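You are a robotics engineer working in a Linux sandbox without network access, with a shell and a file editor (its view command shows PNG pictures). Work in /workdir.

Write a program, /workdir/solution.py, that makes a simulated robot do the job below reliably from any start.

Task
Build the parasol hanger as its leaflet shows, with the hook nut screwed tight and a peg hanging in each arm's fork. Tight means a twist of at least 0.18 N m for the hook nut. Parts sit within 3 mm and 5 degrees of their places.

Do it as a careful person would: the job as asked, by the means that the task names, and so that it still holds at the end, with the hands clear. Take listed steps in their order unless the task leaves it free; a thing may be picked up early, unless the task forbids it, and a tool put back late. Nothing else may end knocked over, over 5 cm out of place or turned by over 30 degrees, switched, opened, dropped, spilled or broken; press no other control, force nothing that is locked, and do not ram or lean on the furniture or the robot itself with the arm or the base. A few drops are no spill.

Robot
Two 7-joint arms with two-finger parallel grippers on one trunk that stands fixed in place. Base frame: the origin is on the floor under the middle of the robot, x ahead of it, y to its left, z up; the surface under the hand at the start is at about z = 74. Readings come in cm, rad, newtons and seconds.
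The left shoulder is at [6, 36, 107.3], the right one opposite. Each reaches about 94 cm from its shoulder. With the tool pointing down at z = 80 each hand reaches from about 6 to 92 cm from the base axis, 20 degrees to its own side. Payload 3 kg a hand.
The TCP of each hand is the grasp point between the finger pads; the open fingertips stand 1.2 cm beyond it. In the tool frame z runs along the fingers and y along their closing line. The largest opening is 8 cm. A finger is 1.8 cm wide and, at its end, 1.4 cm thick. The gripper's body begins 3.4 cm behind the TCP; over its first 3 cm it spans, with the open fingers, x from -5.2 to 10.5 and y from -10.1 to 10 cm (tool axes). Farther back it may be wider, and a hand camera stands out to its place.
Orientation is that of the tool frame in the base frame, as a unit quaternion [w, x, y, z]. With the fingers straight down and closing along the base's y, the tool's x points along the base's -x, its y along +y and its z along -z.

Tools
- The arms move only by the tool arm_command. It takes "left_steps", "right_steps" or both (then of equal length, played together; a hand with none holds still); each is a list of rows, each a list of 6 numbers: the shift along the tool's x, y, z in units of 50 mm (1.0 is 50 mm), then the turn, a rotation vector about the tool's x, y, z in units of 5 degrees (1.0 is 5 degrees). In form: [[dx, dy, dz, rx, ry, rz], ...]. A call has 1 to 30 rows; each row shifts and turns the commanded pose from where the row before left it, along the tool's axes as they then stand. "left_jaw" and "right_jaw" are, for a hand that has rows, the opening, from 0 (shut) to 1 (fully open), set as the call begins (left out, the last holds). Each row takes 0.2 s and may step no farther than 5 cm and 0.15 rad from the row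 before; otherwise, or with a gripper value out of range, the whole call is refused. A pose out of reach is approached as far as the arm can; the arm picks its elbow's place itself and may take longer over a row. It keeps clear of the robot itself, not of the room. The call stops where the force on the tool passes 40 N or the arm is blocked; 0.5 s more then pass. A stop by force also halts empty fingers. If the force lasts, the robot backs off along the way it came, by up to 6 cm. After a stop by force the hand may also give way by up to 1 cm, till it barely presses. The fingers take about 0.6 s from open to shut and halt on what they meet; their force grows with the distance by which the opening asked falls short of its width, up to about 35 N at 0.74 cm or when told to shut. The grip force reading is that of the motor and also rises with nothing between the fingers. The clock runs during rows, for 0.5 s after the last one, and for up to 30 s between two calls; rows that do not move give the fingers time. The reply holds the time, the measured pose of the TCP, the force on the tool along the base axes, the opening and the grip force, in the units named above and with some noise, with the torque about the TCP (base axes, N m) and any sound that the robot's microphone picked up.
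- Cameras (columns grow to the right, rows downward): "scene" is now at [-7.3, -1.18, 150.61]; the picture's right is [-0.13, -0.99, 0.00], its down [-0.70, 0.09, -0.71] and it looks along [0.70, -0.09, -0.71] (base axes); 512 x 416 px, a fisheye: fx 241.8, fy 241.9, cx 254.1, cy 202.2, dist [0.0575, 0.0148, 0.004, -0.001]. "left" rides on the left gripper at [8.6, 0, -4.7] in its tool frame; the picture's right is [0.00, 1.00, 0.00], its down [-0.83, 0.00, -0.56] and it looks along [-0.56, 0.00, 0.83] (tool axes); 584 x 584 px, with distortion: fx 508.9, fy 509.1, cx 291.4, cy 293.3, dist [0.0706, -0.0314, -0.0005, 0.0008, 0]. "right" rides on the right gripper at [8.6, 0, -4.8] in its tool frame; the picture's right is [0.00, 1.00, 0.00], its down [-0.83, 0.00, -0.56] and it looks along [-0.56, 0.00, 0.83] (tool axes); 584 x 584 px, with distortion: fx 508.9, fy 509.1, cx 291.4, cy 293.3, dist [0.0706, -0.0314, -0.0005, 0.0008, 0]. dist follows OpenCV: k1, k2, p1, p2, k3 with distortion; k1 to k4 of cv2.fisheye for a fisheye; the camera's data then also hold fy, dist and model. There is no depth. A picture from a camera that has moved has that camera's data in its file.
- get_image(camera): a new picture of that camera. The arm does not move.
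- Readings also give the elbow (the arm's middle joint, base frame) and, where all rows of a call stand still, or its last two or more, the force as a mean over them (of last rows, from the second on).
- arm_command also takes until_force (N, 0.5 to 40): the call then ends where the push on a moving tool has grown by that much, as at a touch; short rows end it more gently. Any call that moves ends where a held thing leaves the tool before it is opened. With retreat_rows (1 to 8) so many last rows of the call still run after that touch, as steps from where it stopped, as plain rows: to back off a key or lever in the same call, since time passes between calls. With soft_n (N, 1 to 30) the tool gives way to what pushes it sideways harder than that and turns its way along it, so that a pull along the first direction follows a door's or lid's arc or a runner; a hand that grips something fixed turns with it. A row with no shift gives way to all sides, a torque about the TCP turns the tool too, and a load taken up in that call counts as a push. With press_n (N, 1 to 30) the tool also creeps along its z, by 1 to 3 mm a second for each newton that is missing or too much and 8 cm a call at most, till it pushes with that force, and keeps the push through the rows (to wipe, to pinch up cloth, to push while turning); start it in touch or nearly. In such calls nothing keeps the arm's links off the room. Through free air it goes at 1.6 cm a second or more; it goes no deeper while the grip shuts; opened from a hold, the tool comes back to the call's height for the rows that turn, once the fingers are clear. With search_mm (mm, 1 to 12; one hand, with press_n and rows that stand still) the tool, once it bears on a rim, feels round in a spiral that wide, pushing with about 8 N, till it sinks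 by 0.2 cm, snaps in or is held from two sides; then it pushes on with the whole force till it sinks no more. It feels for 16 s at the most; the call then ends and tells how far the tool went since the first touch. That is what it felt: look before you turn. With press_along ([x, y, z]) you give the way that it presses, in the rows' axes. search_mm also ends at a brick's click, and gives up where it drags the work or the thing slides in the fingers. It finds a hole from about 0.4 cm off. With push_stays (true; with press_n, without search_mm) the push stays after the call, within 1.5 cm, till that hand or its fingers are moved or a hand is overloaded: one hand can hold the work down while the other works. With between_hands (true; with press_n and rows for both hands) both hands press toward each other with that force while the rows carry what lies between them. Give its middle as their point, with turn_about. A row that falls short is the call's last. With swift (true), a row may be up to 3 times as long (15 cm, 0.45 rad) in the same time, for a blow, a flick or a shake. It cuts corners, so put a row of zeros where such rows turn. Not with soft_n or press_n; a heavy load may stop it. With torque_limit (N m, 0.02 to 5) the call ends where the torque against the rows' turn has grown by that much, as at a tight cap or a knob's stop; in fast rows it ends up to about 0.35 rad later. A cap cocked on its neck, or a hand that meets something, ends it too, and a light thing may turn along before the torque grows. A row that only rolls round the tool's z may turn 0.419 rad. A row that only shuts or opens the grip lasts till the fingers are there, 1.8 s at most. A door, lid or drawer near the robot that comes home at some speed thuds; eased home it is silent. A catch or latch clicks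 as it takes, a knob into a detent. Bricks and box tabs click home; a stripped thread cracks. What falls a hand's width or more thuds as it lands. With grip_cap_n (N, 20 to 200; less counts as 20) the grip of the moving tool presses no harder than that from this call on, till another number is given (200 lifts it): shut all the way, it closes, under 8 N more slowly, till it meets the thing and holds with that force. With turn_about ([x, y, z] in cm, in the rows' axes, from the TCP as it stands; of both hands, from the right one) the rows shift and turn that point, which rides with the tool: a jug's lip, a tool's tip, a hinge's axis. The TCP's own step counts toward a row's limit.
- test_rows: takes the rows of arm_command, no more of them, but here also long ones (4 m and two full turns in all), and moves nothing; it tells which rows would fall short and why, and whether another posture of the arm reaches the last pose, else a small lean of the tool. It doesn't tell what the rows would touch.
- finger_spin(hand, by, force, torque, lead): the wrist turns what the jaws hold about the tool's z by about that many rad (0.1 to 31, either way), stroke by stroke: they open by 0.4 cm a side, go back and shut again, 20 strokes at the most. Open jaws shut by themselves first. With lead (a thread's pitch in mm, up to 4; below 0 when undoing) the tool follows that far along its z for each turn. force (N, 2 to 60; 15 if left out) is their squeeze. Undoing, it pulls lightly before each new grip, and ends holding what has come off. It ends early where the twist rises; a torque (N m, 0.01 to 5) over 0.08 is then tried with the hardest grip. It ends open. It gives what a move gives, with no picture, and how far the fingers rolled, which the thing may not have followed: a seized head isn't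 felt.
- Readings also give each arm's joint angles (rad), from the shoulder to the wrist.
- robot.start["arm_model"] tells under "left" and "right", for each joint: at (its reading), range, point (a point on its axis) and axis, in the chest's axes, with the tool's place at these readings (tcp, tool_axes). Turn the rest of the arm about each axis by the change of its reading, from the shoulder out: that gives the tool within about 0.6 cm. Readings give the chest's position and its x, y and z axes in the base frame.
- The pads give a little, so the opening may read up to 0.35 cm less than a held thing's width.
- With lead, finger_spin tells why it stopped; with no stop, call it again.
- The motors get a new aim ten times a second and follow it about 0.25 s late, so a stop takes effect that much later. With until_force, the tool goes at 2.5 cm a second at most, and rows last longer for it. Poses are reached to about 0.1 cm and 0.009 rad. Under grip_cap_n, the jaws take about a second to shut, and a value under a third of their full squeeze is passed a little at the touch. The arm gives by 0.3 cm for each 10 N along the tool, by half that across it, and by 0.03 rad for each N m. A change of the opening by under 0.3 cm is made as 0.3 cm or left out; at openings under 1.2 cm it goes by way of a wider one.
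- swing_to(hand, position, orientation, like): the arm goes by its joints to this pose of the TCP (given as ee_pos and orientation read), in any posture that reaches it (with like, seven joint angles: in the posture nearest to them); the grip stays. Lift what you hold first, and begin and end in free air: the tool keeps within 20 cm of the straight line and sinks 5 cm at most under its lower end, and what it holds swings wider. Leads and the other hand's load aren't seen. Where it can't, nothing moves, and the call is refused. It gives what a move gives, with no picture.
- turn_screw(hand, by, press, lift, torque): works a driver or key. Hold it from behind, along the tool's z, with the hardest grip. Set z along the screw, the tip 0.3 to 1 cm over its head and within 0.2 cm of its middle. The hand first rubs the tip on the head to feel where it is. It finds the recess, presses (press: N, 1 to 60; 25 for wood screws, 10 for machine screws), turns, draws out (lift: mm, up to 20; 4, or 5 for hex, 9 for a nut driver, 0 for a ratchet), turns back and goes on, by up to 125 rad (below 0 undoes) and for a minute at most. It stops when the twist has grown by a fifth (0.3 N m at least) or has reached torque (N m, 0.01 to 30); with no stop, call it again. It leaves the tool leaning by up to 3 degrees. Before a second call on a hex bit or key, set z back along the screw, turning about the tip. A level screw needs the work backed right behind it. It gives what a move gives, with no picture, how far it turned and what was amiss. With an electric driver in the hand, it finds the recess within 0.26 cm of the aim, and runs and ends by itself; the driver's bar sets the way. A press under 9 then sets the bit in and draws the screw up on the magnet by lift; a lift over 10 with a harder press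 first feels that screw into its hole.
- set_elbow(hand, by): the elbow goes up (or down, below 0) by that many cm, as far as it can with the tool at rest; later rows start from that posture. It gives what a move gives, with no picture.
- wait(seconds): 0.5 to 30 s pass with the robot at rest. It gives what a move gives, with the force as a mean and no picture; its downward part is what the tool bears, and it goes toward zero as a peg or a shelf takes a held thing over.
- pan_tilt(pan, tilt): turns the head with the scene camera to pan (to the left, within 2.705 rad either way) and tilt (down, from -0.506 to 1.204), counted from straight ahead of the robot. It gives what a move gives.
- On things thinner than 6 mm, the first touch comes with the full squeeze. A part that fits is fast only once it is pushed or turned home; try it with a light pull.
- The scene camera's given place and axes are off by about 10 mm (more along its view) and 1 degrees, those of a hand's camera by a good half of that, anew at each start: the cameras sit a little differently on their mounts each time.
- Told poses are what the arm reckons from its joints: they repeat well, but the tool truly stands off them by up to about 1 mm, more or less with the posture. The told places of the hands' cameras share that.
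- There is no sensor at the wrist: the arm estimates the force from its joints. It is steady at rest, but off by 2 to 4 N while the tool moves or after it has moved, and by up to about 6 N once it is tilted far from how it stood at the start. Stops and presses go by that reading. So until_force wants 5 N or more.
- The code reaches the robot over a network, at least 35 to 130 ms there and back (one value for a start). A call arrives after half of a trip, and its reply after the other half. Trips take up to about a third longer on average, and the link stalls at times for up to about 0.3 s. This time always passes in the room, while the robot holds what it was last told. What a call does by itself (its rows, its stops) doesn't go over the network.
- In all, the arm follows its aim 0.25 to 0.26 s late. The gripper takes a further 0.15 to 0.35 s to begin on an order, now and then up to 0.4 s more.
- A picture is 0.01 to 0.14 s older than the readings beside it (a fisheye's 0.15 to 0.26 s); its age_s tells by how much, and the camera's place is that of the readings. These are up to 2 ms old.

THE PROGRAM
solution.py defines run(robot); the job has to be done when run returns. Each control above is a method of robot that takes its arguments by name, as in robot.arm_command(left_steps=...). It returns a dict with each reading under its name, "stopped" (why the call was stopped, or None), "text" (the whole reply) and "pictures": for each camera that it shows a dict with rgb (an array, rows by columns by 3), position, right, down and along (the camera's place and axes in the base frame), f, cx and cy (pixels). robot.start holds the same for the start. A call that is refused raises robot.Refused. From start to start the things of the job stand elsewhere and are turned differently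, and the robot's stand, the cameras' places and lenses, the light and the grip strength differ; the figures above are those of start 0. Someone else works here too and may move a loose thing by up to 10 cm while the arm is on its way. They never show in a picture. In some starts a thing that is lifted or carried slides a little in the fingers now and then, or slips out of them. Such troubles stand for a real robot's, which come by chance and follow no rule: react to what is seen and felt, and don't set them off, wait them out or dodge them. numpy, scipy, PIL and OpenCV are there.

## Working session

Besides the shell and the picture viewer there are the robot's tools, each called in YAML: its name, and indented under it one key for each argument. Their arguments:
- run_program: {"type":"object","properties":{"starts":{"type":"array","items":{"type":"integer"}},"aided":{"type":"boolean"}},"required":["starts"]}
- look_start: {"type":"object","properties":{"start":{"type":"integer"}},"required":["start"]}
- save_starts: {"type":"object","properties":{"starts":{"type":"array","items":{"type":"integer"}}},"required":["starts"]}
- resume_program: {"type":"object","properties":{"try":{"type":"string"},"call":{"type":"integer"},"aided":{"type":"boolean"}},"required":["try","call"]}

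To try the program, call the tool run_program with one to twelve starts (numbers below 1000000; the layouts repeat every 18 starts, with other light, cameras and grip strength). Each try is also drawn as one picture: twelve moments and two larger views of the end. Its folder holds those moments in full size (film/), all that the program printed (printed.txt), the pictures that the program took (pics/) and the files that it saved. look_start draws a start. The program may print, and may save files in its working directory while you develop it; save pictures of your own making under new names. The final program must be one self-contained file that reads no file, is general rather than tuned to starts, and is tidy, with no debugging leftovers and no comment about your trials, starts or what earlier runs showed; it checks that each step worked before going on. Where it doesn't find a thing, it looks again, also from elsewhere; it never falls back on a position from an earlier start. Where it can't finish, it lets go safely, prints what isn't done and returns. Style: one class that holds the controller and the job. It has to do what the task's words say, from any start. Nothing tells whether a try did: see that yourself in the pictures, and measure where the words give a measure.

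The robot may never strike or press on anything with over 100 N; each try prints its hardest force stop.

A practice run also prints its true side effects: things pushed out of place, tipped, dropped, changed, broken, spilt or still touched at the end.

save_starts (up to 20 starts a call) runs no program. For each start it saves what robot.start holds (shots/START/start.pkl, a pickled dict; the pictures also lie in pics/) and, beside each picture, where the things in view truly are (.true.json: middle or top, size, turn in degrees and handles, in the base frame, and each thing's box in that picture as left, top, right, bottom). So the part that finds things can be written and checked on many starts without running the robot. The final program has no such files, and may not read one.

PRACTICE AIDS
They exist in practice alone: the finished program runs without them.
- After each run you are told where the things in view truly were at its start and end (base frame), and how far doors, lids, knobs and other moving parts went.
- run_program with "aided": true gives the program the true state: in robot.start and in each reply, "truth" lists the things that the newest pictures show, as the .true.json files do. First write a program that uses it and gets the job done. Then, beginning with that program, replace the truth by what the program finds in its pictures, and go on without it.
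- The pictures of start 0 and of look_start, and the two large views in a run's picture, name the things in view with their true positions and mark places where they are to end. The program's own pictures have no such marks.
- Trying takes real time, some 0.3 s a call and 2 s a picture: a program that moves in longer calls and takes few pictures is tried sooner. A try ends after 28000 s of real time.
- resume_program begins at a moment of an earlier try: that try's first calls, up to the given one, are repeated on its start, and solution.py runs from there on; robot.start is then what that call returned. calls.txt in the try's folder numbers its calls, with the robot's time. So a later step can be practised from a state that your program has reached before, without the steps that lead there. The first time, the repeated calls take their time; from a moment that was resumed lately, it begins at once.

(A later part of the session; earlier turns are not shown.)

run_program:
  starts: [10,17]
  aided: true

```text
start 10: the program ran to its end; ended at 274 s after 168 calls; force stops 0; side effects: none; picture: runs/012_start10/film.png
truly, at the start (base frame, cm): parasol post middle [73.0, 24.6, 83.1], turned -42.0 degrees; parasol hub middle [37.3, 18.5, 75.2], turned -90.0 degrees; locking disc middle [76.2, 6.1, 74.4], turned 83.0 degrees; parasol arm middle [37.6, 34.6, 75.1], turned 10.0 degrees; hanging peg middle [68.2, -17.9, 78.6], turned -71.0 degrees; parasol arm middle [45.5, 27.8, 75.4], turned -178.0 degrees; hanging peg middle [69.6, -21.9, 78.6], turned -71.0 degrees; parasol arm middle [82.2, 31.5, 75.1], turned 15.0 degrees; hanging peg middle [70.9, -25.8, 78.6], turned -71.0 degrees; parasol arm middle [37.2, 3.8, 75.1], turned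 -100.0 degrees; hanging peg middle [72.3, -29.8, 78.6], turned -71.0 degrees; parasol arm middle [42.9, 6.4, 75.1], turned -96.0 degrees; hanging peg middle [72.4, -16.5, 78.6], turned -71.0 degrees; parasol arm middle [47.2, -24.3, 75.9], turned 111.0 degrees; hanging peg middle [73.7, -20.4, 78.6], turned -71.0 degrees; parasol arm middle [47.4, -15.9, 75.9], turned -67.0 degrees
truly, at the end (base frame, cm): parasol post middle [61.1, 5.9, 84.3], turned 180.0 degrees; parasol hub middle [61.2, 5.8, 90.3], turned -90.0 degrees; locking disc middle [76.2, 6.1, 74.4], turned 83.0 degrees; parasol arm middle [67.3, -0.3, 90.0], turned -45.0 degrees; hanging peg middle [68.2, -17.9, 78.6], turned -71.0 degrees; parasol arm middle [45.5, 27.8, 75.4], turned -178.0 degrees; hanging peg middle [69.6, -21.9, 78.6], turned -71.0 degrees; parasol arm middle [82.2, 31.5, 75.1], turned 15.0 degrees; hanging peg middle [70.9, -25.8, 78.6], turned -71.0 degrees; parasol arm middle [37.2, 3.8, 75.1], turned -100.0 degrees; hanging peg middle [72.3, -29.8, 78.6], turned -71.0 degrees; parasol arm middle [42.9, 6.4, 75.1], turned -96.0 degrees; hanging peg middle [72.4, -16.5, 78.6], turned -71.0 degrees; parasol arm middle [47.2, -24.2, 75.9], turned 110.0 degrees; hanging peg middle [73.7, -20.4, 78.6], turned -71.0 degrees; parasol arm middle [69.6, 13.3, 75.1], turned -145.0 degrees

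start 17: the program ran to its end; ended at 277 s after 172 calls; force stops 0; side effects: none; picture: runs/012_start17/film.png
truly, at the start (base frame, cm): parasol post middle [63.5, 32.2, 83.1], turned 176.0 degrees; parasol hub middle [79.3, 19.9, 75.2], turned -96.0 degrees; locking disc middle [71.1, 12.5, 74.4], turned -85.0 degrees; parasol arm middle [36.0, 20.8, 75.1], turned 173.0 degrees; hanging peg middle [70.7, -25.1, 78.6], turned -87.0 degrees; parasol arm middle [46.6, -12.5, 75.1], turned 1.0 degrees; hanging peg middle [70.9, -29.3, 78.6], turned -87.0 degrees; parasol arm middle [50.6, -2.1, 75.1], turned 88.0 degrees; hanging peg middle [71.1, -33.5, 78.6], turned -87.0 degrees; parasol arm middle [46.9, 23.7, 75.1], turned -85.0 degrees; hanging peg middle [71.3, -37.7, 78.6], turned -87.0 degrees; parasol arm middle [37.6, -22.1, 75.1], turned 171.0 degrees; hanging peg middle [75.1, -24.9, 78.6], turned -87.0 degrees; parasol arm middle [57.1, -29.6, 75.9], turned -91.0 degrees; hanging peg middle [75.3, -29.1, 78.6], turned -87.0 degrees; parasol arm middle [87.2, -36.1, 75.1], turned -5.0 degrees
truly, at the end (base frame, cm): parasol post middle [66.0, -3.9, 84.3], turned 0.0 degrees; parasol hub middle [66.1, -3.9, 90.3], turned 0.0 degrees; locking disc middle [71.1, 12.5, 74.4], turned -85.0 degrees; parasol arm middle [36.0, 20.8, 75.1], turned 173.0 degrees; parasol arm middle [57.6, 3.0, 75.6], turned -41.0 degrees; parasol arm middle [50.6, -2.1, 75.1], turned 88.0 degrees; hanging peg middle [71.1, -33.5, 78.6], turned -87.0 degrees; parasol arm middle [46.9, 23.7, 75.1], turned -85.0 degrees; hanging peg middle [71.3, -37.7, 78.6], turned -87.0 degrees; parasol arm middle [72.2, 2.2, 90.0], turned 45.0 degrees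; parasol arm middle [57.1, -29.6, 75.9], turned -91.0 degrees; parasol arm middle [87.2, -36.1, 75.1], turned -5.0 degrees; parasol arm middle [63.2, -15.6, 75.1], turned -178.0 degrees; hanging peg middle [75.6, -37.5, 78.6], turned -87.0 degrees; hook nut middle [79.2, -1.7, 75.1], turned -152.0 degrees; parasol foot middle [66.0, -4.0, 76.5], turned -90.0 degrees
```

```bash
cd /workdir; ls; ls src dev runs; wc -l src/*.py
```

```text
dev
pics
runs
shots
solution.py
src
start0
v
dev:
all.py
base.py
build.sh
cal0.py
data.py
det.py
extra.py
found0.pkl
found1.pkl
found10.pkl
found11.pkl
found12.pkl
found13.pkl
found14.pkl
found15.pkl
found16.pkl
found17.pkl
found2.pkl
found3.pkl
found4.pkl
found5.pkl
found6.pkl
found7.pkl
found8.pkl
found9.pkl
he_foot.pkl
m_arm.py
m_fin.py
m_hub.py
m_rest.py
mont.py
mounts.pkl
plan.py
show.py
t.py
t2.py
util.py
why.py
wrap.py

runs:
002_start0
003_start0
004_start14
005_start14
006_start14
007_start14
008_start0
008_start1
009_start2
009_start3
009_start4
009_start5
009_start6
009_start7
009_start8
009_start9
010_start10
010_start11
010_start12
010_start13
010_start14
010_start15
010_start16
010_start17
011_start14
012_start10
012_start17

src:
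00_head.py
10_solids.py
20_parts.py
30_vision.py
35_search.py
38_kinds.py
40_limbs.py
45_room.py
60_builder.py
   79 src/00_head.py
   89 src/10_solids.py
   56 src/20_parts.py
  183 src/30_vision.py
  114 src/35_search.py
  100 src/38_kinds.py
   67 src/40_limbs.py
  129 src/45_room.py
  493 src/60_builder.py
 1310 total
```

```bash
cd /workdir; cat src/60_builder.py
```

```text
# ---------------------------------------------------------------- the controller and the job

STEPS = ("post", "hub", "arm", "disc", "nut", "peg")    # the leaflet's order
SURVEY = ((44, 42, 0), (80, 42, 180), (80, 14, 180), (61, 14, -90), (44, 14, 0))    # x, y to the hand's side, heading
SURVEY_HEIGHT = 52
LIFT = [shift(z=3.5), shift(z=7)]
STILL = [0.0] * 6


def camera_pose(picture):
    return frame(picture["position"], np.column_stack([picture["right"], picture["down"], picture["along"]]))


def overhead(x, y, z, angle):
    """The pose of a camera that looks straight down."""
    return frame((x, y, z), turn(Z, angle)[:3, :3] @ np.column_stack([Y, X, -Z]))


class HangerBuilder:
    """Keeps a model of the table, plans each part's way to its seat and moves the two arms."""

    def __init__(self, robot):
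        self.robot = robot
        self.kinds = make_kinds()
        self.things = []
        self.numbers = iter(range(10 ** 6))
        self.bumps = []
        self.table = 74.0
        self.bare = np.zeros(GROUND.shape[:2])
        start = robot.start
        chest = frame(start["chest position"], np.transpose(start["chest axes"]))
        self.hands = []
        for name, side in (("left", 1), ("right", -1)):
            limb = make_limb(start["arm_model"][name], chest)
            mount = inv(limb.tool) @ camera_pose(start["pictures"][name])
            self.hands.append(Record(name=name, side=side, limb=limb, told=mount, mount=mount, held=None,
                                     rest=shift(28, 50 * side, 116) @ turn(Y, 180)))
        self.read(start)

    # ------------------------------------------------------------ moving

    def read(self, reply):
        for hand in self.hands:
            w, *xyz = reply[hand.name + "_orientation"]
            hand.pose = frame(reply[hand.name + "_ee_pos"], Rotation.from_quat([*xyz, w]).as_matrix())
            hand.joints = np.array(reply[hand.name + "_joint angles"])
            hand.width = reply[hand.name + "_gripper_width"]
            hand.force = np.array(reply[hand.name + "_force"])
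            if hand.held:
                hand.held.pose = hand.pose @ inv(hand.grip.pose)
        return reply

    def check_loads(self):
        for hand in self.hands:
            if hand.held and hand.width < hand.grip.width - 0.45:
                thing, hand.held = hand.held, None
                thing.lost = True
                raise RuntimeError(f"the {thing.kind.name} slipped out of the {hand.name} hand")

    def command(self, hand, rows, **options):
        """Plays rows, in as many calls as it takes, and tells what stopped them."""
        for first in range(0, len(rows), 30):
            reply = self.read(self.robot.arm_command(**{hand.name + "_steps": rows[first:first + 30]}, **options))
            self.check_loads()
            if reply["stopped"]:
                return reply["stopped"]
        return None

    def move(self, hand, goal, step=4.0, swivel=7.0, **options):
        """Goes straight to a tool pose, by rows of at most that step (cm) and swivel (degrees)."""
        distance, angle = apart(hand.pose, goal)
        poses = [blend(hand.pose, goal, share) for share in np.linspace(0, 1, int(max(distance / step, angle / swivel)) + 2)]
        steps = [inv(a) @ b for a, b in zip(poses, poses[1:])]
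        return self.command(hand, [[*(s[:3, 3] / 5), *(np.degrees(rotvec_of(s)) / 5)] for s in steps], **options)

    def settle(self, hand, goal):
        """Goes to a tool pose near by and takes out what the arm falls short."""
        for _ in range(4):
            distance, angle = apart(hand.pose, goal)
            if distance < 0.035 and angle < 0.4:
                break
            self.move(hand, goal, 1.5)
            self.read(self.robot.wait(seconds=0.5))

    def set_jaws(self, hand, opening):
        self.command(hand, [STILL], **{hand.name + "_jaw": opening / 8})

    def swing(self, hand, tool, joints):
        """Goes to a pose by the joints and tells whether the robot agreed to."""
        *xyz, w = Rotation.from_matrix(tool[:3, :3]).as_quat()
        try:
            reply = self.robot.swing_to(hand=hand.name, position=list(tool[:3, 3]), orientation=[w, *xyz], like=list(joints))
        except self.robot.Refused:
            return False
        self.read(reply)
        self.check_loads()
        if reply["stopped"]:
            raise RuntimeError(f"the {hand.name} arm was stopped on its way: {reply['stopped']}")
        return True

    def scene(self, without=(), extra=()):
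        """The points that a hand has to keep clear of."""
        points = [apply(thing.pose, thing.kind.model.skin) for thing in self.things
                  if not thing.lost and not any(thing is other for other in without)]
        return Record(tree=cKDTree(np.vstack([[(0, 0, 0)], *points, *self.bumps, *extra])), table=self.table, bare=self.bare)

    def routes(self, hand, goal):
        """Clear routes to a tool pose, shortest first: back along the fingers, a swing, and in."""
        other = self.other(hand)
        scene = self.scene([hand.held], [apply(other.pose, hand_points(other.width))])
        load = apply(inv(hand.grip.pose), hand.held.kind.model.skin[::4]) if hand.held else np.array([(0, 0, 1.2)])
        last, cost = postures(hand.limb, [goal])
        ends = []
        for pose, joints in ((hand.pose, hand.joints), (goal, last[0])):
            tools = np.array([shift(z=up * length) @ pose @ shift(z=(up - 1) * length)
                              for length in (0, 4, 8, 13, 19, 26) for up in (0, 1)])
            joints, reached = solve_joints(hand.limb, tools, np.tile(joints, (len(tools), 1)), 20)
            ends.append([(apart(pose, tool)[0], tool, angles) for i, (tool, angles) in enumerate(zip(tools, joints))
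                         if reached[i] and np.isfinite(cost[0]) and (i % 2 == 0 or apart(tools[i - 1], tool)[0] > 1)
                         and all(tool_room(scene, blend(pose, tool, share), hand.width) > -0.3 for share in (0.25, 0.5, 0.75))])
        for (_, out, first), (_, into, last) in sorted(product(*ends), key=lambda pair: pair[0][0] + pair[1][0]):
            if swing_room(scene, hand.limb, first, last, hand.width, load) > 2:
                yield out, into, last

    def travel(self, hand, goal, detour=True):
        """Takes a hand and its load to a tool pose, clear of everything."""
        for out, into, joints in self.routes(hand, goal):
            if apart(hand.pose, out)[0] > 1 and self.move(hand, out):
                raise RuntimeError(f"the {hand.name} hand met something as it drew back")
            if self.swing(hand, into, joints):
                if apart(into, goal)[0] > 1 and self.move(hand, goal, 2.5):
                    raise RuntimeError(f"the {hand.name} hand met something on its way in")
                return
        if not detour:
            raise RuntimeError(f"no clear route for the {hand.name} hand")
        self.travel(hand, shift(45, 25 * hand.side, self.table + 45) @ turn(Y, 180), False)
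        self.travel(hand, goal, False)

    def other(self, hand):
        return self.hands[hand is self.hands[0]]

    def park(self, hand):
        if apart(hand.pose, hand.rest)[0] > 2:
            self.travel(hand, hand.rest)

    # ------------------------------------------------------------ seeing

    def look(self, hand):
        self.read(self.robot.wait(seconds=0.5))
        picture = self.robot.get_image(camera=hand.name)["pictures"][hand.name]
        hand.pose = camera_pose(picture) @ inv(hand.told)
        view = make_view(picture, hand.pose @ hand.mount, [(finger_model(hand.width), inv(hand.mount))])
        view.hand, view.tool = hand, hand.pose
        return view

    def look_down(self, hand, x, y, angles, height=SURVEY_HEIGHT):
        """A view from above a place, at the first of those headings that the arm can take."""
        self.park(self.other(hand))
        tools = [overhead(x, y, self.table + height, angle) @ inv(hand.mount) for angle in angles]
        for tool, cost in zip(tools, postures(hand.limb, tools)[1]):
            if np.isfinite(cost):
                self.travel(hand, tool)
                return [self.look(hand)]
        return []

    def remount(self, hand, mount, views):
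        hand.mount = mount
        for view in views:
            if view.hand is hand:
                view.camera, view.hidden = view.tool @ mount, [(model, inv(mount)) for model, _ in view.hidden]

    def survey(self):
        """Views of the whole table."""
        return [view for hand in self.hands for x, y, angle in SURVEY
                for view in self.look_down(hand, x, y * hand.side - 3, [angle * hand.side])]

    def calibrate(self):
        """Surveys the table and finds how the cameras truly sit: by the finger pads, then by the foot."""
        views = self.survey()
        foot = self.kinds["foot"]
        guesses = search(views, Record(**{**vars(foot), "proof": 0.1}), foot.rests, 1, self.table, [])
        if not guesses:
            raise RuntimeError("the foot is nowhere to be seen")
        x, y, _ = guesses[0][:3, 3]
        for hand in self.hands[::-1]:
            views += self.look_down(hand, x - 4, y + 4 * hand.side, [90 * hand.side, 0], 42)
            self.set_jaws(hand, 4)
            view = self.look(hand)
            view.camera, view.hidden = hand.told, []
            self.remount(hand, inv(pad_offset(view, hand.width).pose) @ hand.told, views)
            self.set_jaws(hand, 8)
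        sightings = []
        for view in views:
            if angle_between(guesses[0][:3, 3] - view.camera[:3, 3], view.camera[:3, 2]) < 32:
                result = fit([view], foot.model, guesses[0], (1.5, 1.5, 1, 0.5, 0.5, 5), reach=24)
                if result.support > 0.4:
                    sightings.append((view, apply(inv(view.camera), result.pose[:3, 3]), result.covariance[:3, :3]))

        def mounts(state):
            return {hand.name: twist(rotvec, (PAD_CORNER[0], 0, PAD_CORNER[2])) @ hand.mount
                    for hand, rotvec in zip(self.hands, state[3:].reshape(2, 3))}

        def misfit(state):
            mount = mounts(state)
            return np.concatenate([state[3:] / 0.01] + [
                np.linalg.cholesky(inv(spread + 0.04 ** 2 * np.eye(3))).T @ (apply(view.tool @ mount[view.hand.name], seen) - state[:3])
                for view, seen, spread in sightings])

        state = least_squares(misfit, np.r_[guesses[0][:3, 3], np.zeros(6)], loss="soft_l1", f_scale=2).x
        for hand, mount in zip(self.hands, mounts(state).values()):
            self.remount(hand, mount, views)
        self.table = state[2]
        return views

    def of_kind(self, name, seated=None):
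        return [thing for thing in self.things if thing.kind.name == name and seated in (None, thing.seat is not None)]

    def grounded(self, kind, pose):
        """A measured pose, raised if it reaches into the table."""
        return shift(z=max(self.table - apply(pose, kind.model.corners)[:, 2].min(), 0)) @ pose

    def find_missing(self, views):
        """Searches the views for whatever has not been found yet or is lost."""
        self.things = [thing for thing in self.things if not thing.lost]
        for kind in self.kinds.values():
            for rests in (kind.rests, kind.fallen):
                missing = kind.count - len(self.of_kind(kind.name))
                if missing and kind.name == "leaflet":
                    poses = [find_leaflet(views, kind.model, self.table)]
                else:
                    poses = search(views, kind, rests, missing, self.table, self.things) if missing and rests else []
                self.things += [Record(kind=kind, pose=self.grounded(kind, pose), seat=None, lost=False, number=next(self.numbers))
                                for pose in poses if pose is not None]

    def measure(self, thing, views, spread, twins=(), **options):
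        """Fits a thing in views, from where it is thought to be and from look-alike poses."""
        others = [(other.kind.model, other.pose) for other in self.things if other is not thing and not other.lost]
        return max((fit(views, thing.kind.model, thing.pose @ twin, spread, others, **{"reach": 24, **options})
                    for twin in [np.eye(4), *twins]), key=lambda result: result.support)

    # ------------------------------------------------------------ planning

    def loose(self):
        return [thing for thing in self.things if thing.kind.name in STEPS and thing.seat is None]

    def seats(self, kind):
        """The free seats of a kind, each once for every pose in which the part may sit there."""
        taken = [thing.seat.key for thing in self.of_kind(kind.name, True)]
        return [Record(parent=parent, key=(parent.number, index), offset=offset, way=kind.way, cost=0.0)
                for parent in self.of_kind(kind.parent) for index, offsets in enumerate(kind.seats)
                if (parent.number, index) not in taken for offset in offsets]

    def spots(self, thing, attitude):
        """Seats on the bare table for a thing in that attitude: near the hanger, but out of everything's way."""
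        axis = self.of_kind("foot")[0].pose[:2, 3]
        model, points = thing.kind.model, self.scene([thing]).tree.data
        corners = apply(attitude, model.corners)
        centred = shift(*-apply(attitude, model.middle)[:2], -corners[:, 2].min()) @ attitude
        regions = cv2.connectedComponents(np.uint8(self.bare > 1.5))[1]
        clear = np.minimum(self.bare * (regions == regions[cells_under(axis[None])]), distance_map(points))
        elbow_room = distance_map(points[(points[:, 2] > self.table + 4) | (np.ptp(corners[:, 2]) > 4)])
        options = []
        for cell, angle in product(GROUND[::9, ::9][clear[::9, ::9] > 3], range(0, 360, 45)):
            skin = apply(shift(*cell) @ turn(Z, angle) @ centred, model.skin[::5])
            if clear[cells_under(skin)].min() > 3 and norm(skin[:, :2] - axis, axis=1).min() > 23:
                cost = norm(cell - (axis[0] - 18, axis[1])) / 10 + max(12 - elbow_room[cells_under(skin)].min(), 0) / 2
                options.append(Record(parent=Record(kind=None, pose=shift(*cell, self.table)), key=None,
                                      offset=turn(Z, angle) @ centred, way=LIFT, cost=cost))
        return sorted(options, key=lambda option: option.cost)[:160:3]

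    def stations(self, seat, grip):
        """The tool's poses at a seat and along its way."""
        return [seat.parent.pose @ offset @ seat.offset @ grip.pose for offset in [np.eye(4), *seat.way]]

    def picks(self, thing, grips, extra=(), without=()):
        """The hands and grips that can lift a thing past everything and the extra points, cheapest first."""
        if covered(thing, [other for other in self.loose() if other is not thing]):
            return []
        scene, skin = self.scene([thing, *without], extra), thing.kind.model.skin[::3]
        least = min(scene.tree.query(apply(thing.pose, skin))[0].min() - 0.15, 0.3)
        grips = [grip for grip in grips if tool_room(scene, thing.pose @ grip.entry, grip.opening) > 0 and least < scene.tree.query(
            apply(thing.pose @ grip.entry @ inv(grip.pose), skin), distance_upper_bound=1)[0].min()]
        ways = [backed_off([offset @ thing.pose @ grip.entry for offset in [np.eye(4), *LIFT]]) for grip in grips]
        picks = [Record(thing=thing, hand=hand, grip=grip, cost=cost + grip.cost, passing=None) for hand in self.hands if grips
                 for grip, cost in zip(grips, way_costs(scene, hand.limb, ways, [grip.opening for grip in grips]))]
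        return sorted((pick for pick in picks if np.isfinite(pick.cost)), key=lambda pick: pick.cost)

    def carrying_picks(self, thing):
        """Any ways to lift a thing, with skewed grips only if there is no good one without."""
        picks = self.picks(thing, thing.kind.grips + carrying_grips(thing, self.table))
        if not picks or picks[0].cost > 6:
            picks += self.picks(thing, carrying_grips(thing, self.table, SKEWS[1:]))
        return sorted(picks, key=lambda pick: pick.cost)

    def trapped(self, thing):
        """Whether the parts that go in before a loose thing will make it hard to lift."""
        pose, ghosts = self.of_kind("foot")[0].pose, []
        for name in STEPS[:min(STEPS.index(thing.kind.name) + (thing.kind.name == "arm"), 3)]:
            kind = self.kinds[name]
            ghosts += [apply(pose @ offsets[0], kind.model.skin) for offsets in kind.seats]
            pose = pose @ kind.seats[0][0]
        distance = norm(thing.pose[:2, 3] - pose[:2, 3])
        if not ghosts or distance > 45:
            return False
        gone = [other for other in self.of_kind("peg") if other.kind is thing.kind and norm(other.pose[:2, 3] - pose[:2, 3]) > distance]
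        picks = self.picks(thing, thing.kind.grips if thing.pose[2, 2] > 0.8 else carrying_grips(thing, self.table), ghosts, gone)
        return not picks or picks[0].cost > (8 if thing.kind.name == "peg" else 5)

    def placing(self, thing, hand, grip, seats):
        """The costs of the seats for a thing that is held in this way."""
        ways = [backed_off(self.stations(seat, grip)) for seat in seats]
        if thing.kind.name == "nut" and seats[0].key:
            ways = [[way[0] @ turn(Z, angle) for angle in (90, 140, 190, 140, 90, 45, 0, -10)] + way for way in ways]
        return way_costs(self.scene([thing]), hand.limb, ways, [grip.opening] * len(ways)) + [seat.cost for seat in seats]

    def direct_plan(self, picks, seats):
        """The cheapest of the picks that leads to one of the seats with the same hand, with that seat."""
        best, known = Record(cost=np.inf), {}
        for pick in sorted(picks, key=lambda pick: pick.cost)[:60]:
            if pick.cost > best.cost - 0.2 or not seats:
                break
            key = (pick.hand.name, id(pick.grip))
            if key not in known:
                known[key] = self.placing(pick.thing, pick.hand, pick.grip, seats)
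            costs = pick.cost + known[key]
            if costs.min() < best.cost:
                best = Record(**{**vars(pick), "cost": costs.min()}, seat=seats[costs.argmin()])
        return best if np.isfinite(best.cost) else None

    def passing_plan(self, picks, seats):
        """A way to bring a thing to one of the seats by passing it from hand to hand."""
        if not picks or not seats:
            return None
        thing, places = picks[0].thing, []
        for hand, grip in product(self.hands, thing.kind.grips):
            if any(pick.hand is not hand for pick in picks):
                costs = self.placing(thing, hand, grip, seats)
                places.append(Record(hand=hand, grip=grip, cost=grip.cost + costs.min(), seat=seats[costs.argmin()]))
        for pick, place in sorted(product(picks[:40], places), key=lambda pair: pair[0].cost + pair[1].cost):
            if pick.hand is not place.hand and np.isfinite(place.cost):
                place.meeting = self.meeting(pick, place, self.scene([thing]))
                if place.meeting is not None:
                    return Record(**{**vars(pick), "passing": place}, seat=place.seat)
        return None

    def meeting(self, giver, taker, scene):
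        """The pose in the air at which one hand can take a part from the other, or None."""
        skin = apply(giver.grip.pose, hand_points(giver.grip.opening))
        if min(hand_room(apply(inv(taker.grip.pose @ shift(z=-back)), skin), taker.grip.opening) for back in (0, 3, 6)) < 0.7:
            return None
        first, second = giver.grip.pose[:3, 2], taker.grip.pose[:3, 2]
        across = unit(second - first) * giver.hand.side
        ahead = unit(first + second + 0.01 * giver.grip.pose[:3, 0])
        level_frame = inv(frame(giver.grip.pose[:3, 3], np.column_stack([np.cross(ahead, across), across, -ahead])))
        poses = [shift(x, y, self.table + z) @ turn(Y, -roll) @ level_frame
                 for x, y, z, roll in product((36, 44, 52), (-10, 0, 10), (14, 22, 30, 38), (0, 30, 60))]
        costs = np.array([0.1 * pose[2, 3] for pose in poses])
        for side in (giver, taker):
            ways = [[pose @ side.grip.pose @ shift(z=-back) for back in (0, 7, 14)] for pose in poses]
            costs += way_costs(scene, side.hand.limb, ways, [side.grip.opening] * len(ways))
        return poses[costs.argmin()] if np.isfinite(costs.min()) else None

    # ------------------------------------------------------------ handling

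    def grasp(self, hand, thing, grip, offset):
        """Measures a thing from an offset before it, goes in and shuts the fingers on it."""
        self.set_jaws(hand, grip.opening)
        self.travel(hand, offset @ thing.pose @ grip.entry)
        view = self.look(hand)
        result = self.measure(thing, [view], thing.kind.spread)
        if result.support < thing.kind.proof:
            thing.lost = True
            raise RuntimeError(f"the {thing.kind.name} is not where it was")
        thing.pose = result.pose
        goal = thing.pose @ grip.entry
        self.move(hand, blend(goal, offset @ goal, 0.6))
        if self.move(hand, goal, 0.5, until_force=8):
            raise RuntimeError(f"the fingers met something before the {thing.kind.name}")
        self.settle(hand, goal)
        self.set_jaws(hand, 0)
        if abs(hand.width - grip.width + 0.15) > 0.3:
            raise RuntimeError(f"the fingers missed the {thing.kind.name}")
        hand.held, hand.grip = thing, Record(**vars(grip))

    def release(self, hand, offset):
        hand.held = None
        self.set_jaws(hand, hand.grip.opening)
        self.move(hand, offset @ hand.pose, 2.5)

    def fetch(self, plan):
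        """Lifts a thing as planned and returns the hand that ends up with it."""
        hand, thing = plan.hand, plan.thing
        self.park(self.other(hand))
        self.grasp(hand, thing, plan.grip, LIFT[-1])
        self.move(hand, LIFT[-1] @ hand.pose, 1.5)
        if plan.passing is None:
            return hand
        taker = plan.passing
        self.travel(hand, taker.meeting @ hand.grip.pose)
        self.grasp(taker.hand, thing, taker.grip, shift(*(-7 * (thing.pose @ taker.grip.pose)[:3, 2])))
        self.release(hand, shift(*(-7 * hand.pose[:3, 2])))
        self.park(hand)
        return taker.hand

    def line_up(self, hand, seats):
        """Brings the held part before a seat, measures the two there and returns the seat."""
        thing = hand.held
        costs = self.placing(thing, hand, hand.grip, seats)
        if not np.isfinite(costs.min()):
            raise RuntimeError(f"the {thing.kind.name} is held so that it cannot be put in")
        seat = seats[costs.argmin()]
        self.travel(hand, self.stations(seat, hand.grip)[-1])
        view = self.look(hand)
        result = self.measure(thing, [view], (0.3, 0.05, 0.3, 1, 6, 2), axes=hand.pose, pivot=hand.grip.pose[:3, 3])
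        thing.pose = result.pose
        hand.grip.pose = inv(thing.pose) @ hand.pose
        if seat.parent.kind:
            seat.parent.pose = self.measure(seat.parent, [view], (0.5, 0.5, 0.1, 0.5, 0.5, 3)).pose
        return seat

    def insert(self, hand, seats):
        thing = hand.held
        seat = self.line_up(hand, seats)
        home, *way = self.stations(seat, hand.grip)
        self.settle(hand, way[-2])
        for station in way[-3::-1]:
            self.move(hand, station, 0.2, until_force=6)
        self.move(hand, shift(z=-0.15) @ home, 0.2, until_force=8)
        thing.seat = seat
        self.release(hand, shift(z=5))

    def set_down(self, hand, spots):
        seat = self.line_up(hand, spots)
        home = self.stations(seat, hand.grip)[0]
        self.move(hand, shift(z=1) @ home, 2)
        self.move(hand, shift(z=-0.1) @ home, 0.15, until_force=6)
        self.release(hand, LIFT[-1])

    # ------------------------------------------------------------ the job

    def restage(self, picks):
        """Moves a thing by one of the picks to a bare spot, upright if it can, and tells whether it did."""
        if not picks:
            return False
        thing = picks[0].thing
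        spots = self.spots(thing, np.eye(4))
        plan = self.direct_plan(picks, spots) or self.passing_plan(picks, spots)
        if not plan:
            spots = self.spots(thing, frame((0, 0, 0), thing.pose[:3, :3]))
            plan = self.direct_plan(picks, spots)
        if plan:
            self.set_down(self.fetch(plan), spots)
        return bool(plan)

    def clear_way(self, limit):
        """Moves aside the parts that the growing hanger would trap, as far as picks under that cost allow."""
        waiting = [thing for thing in self.loose() if self.trapped(thing)]
        while waiting:
            options = [picks for picks in map(self.carrying_picks, waiting) if picks and picks[0].cost < limit]
            if not options:
                return
            picks = min(options, key=lambda picks: picks[0].cost)
            waiting = [thing for thing in waiting if thing is not picks[0].thing]
            self.restage(picks)

    def add(self, name):
        """Puts in one more part of a kind, or moves one to where that can be done from."""
        kind, things = self.kinds[name], self.of_kind(name, False)
        seats = self.seats(kind)
        for seat in seats:
            seat.cost = sum(max(25 - apart(seat.parent.pose @ seat.offset, thing.pose)[0], 0) for thing in things) / 10
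        plan = self.direct_plan([pick for thing in things for pick in self.picks(thing, kind.grips)], seats)
        for thing in things:
            if not plan and (thing.pose[2, 2] < 0.8 or name == "post"):
                plan = self.passing_plan(self.carrying_picks(thing), seats)
        if plan:
            self.insert(self.fetch(plan), seats)
        elif not any(self.restage(self.carrying_picks(thing)) for thing in things):
            raise RuntimeError(f"no {name} can be taken")

    def build(self):
        views = self.calibrate()
        self.find_missing(views)
        self.bare = bare_ground(views, self.table, self.things)
        for name in STEPS:
            if name in ("post", "hub"):
                self.clear_way(99)
            while self.of_kind(name, False):
                self.add(name)


def run(robot):
    HangerBuilder(robot).build()
```

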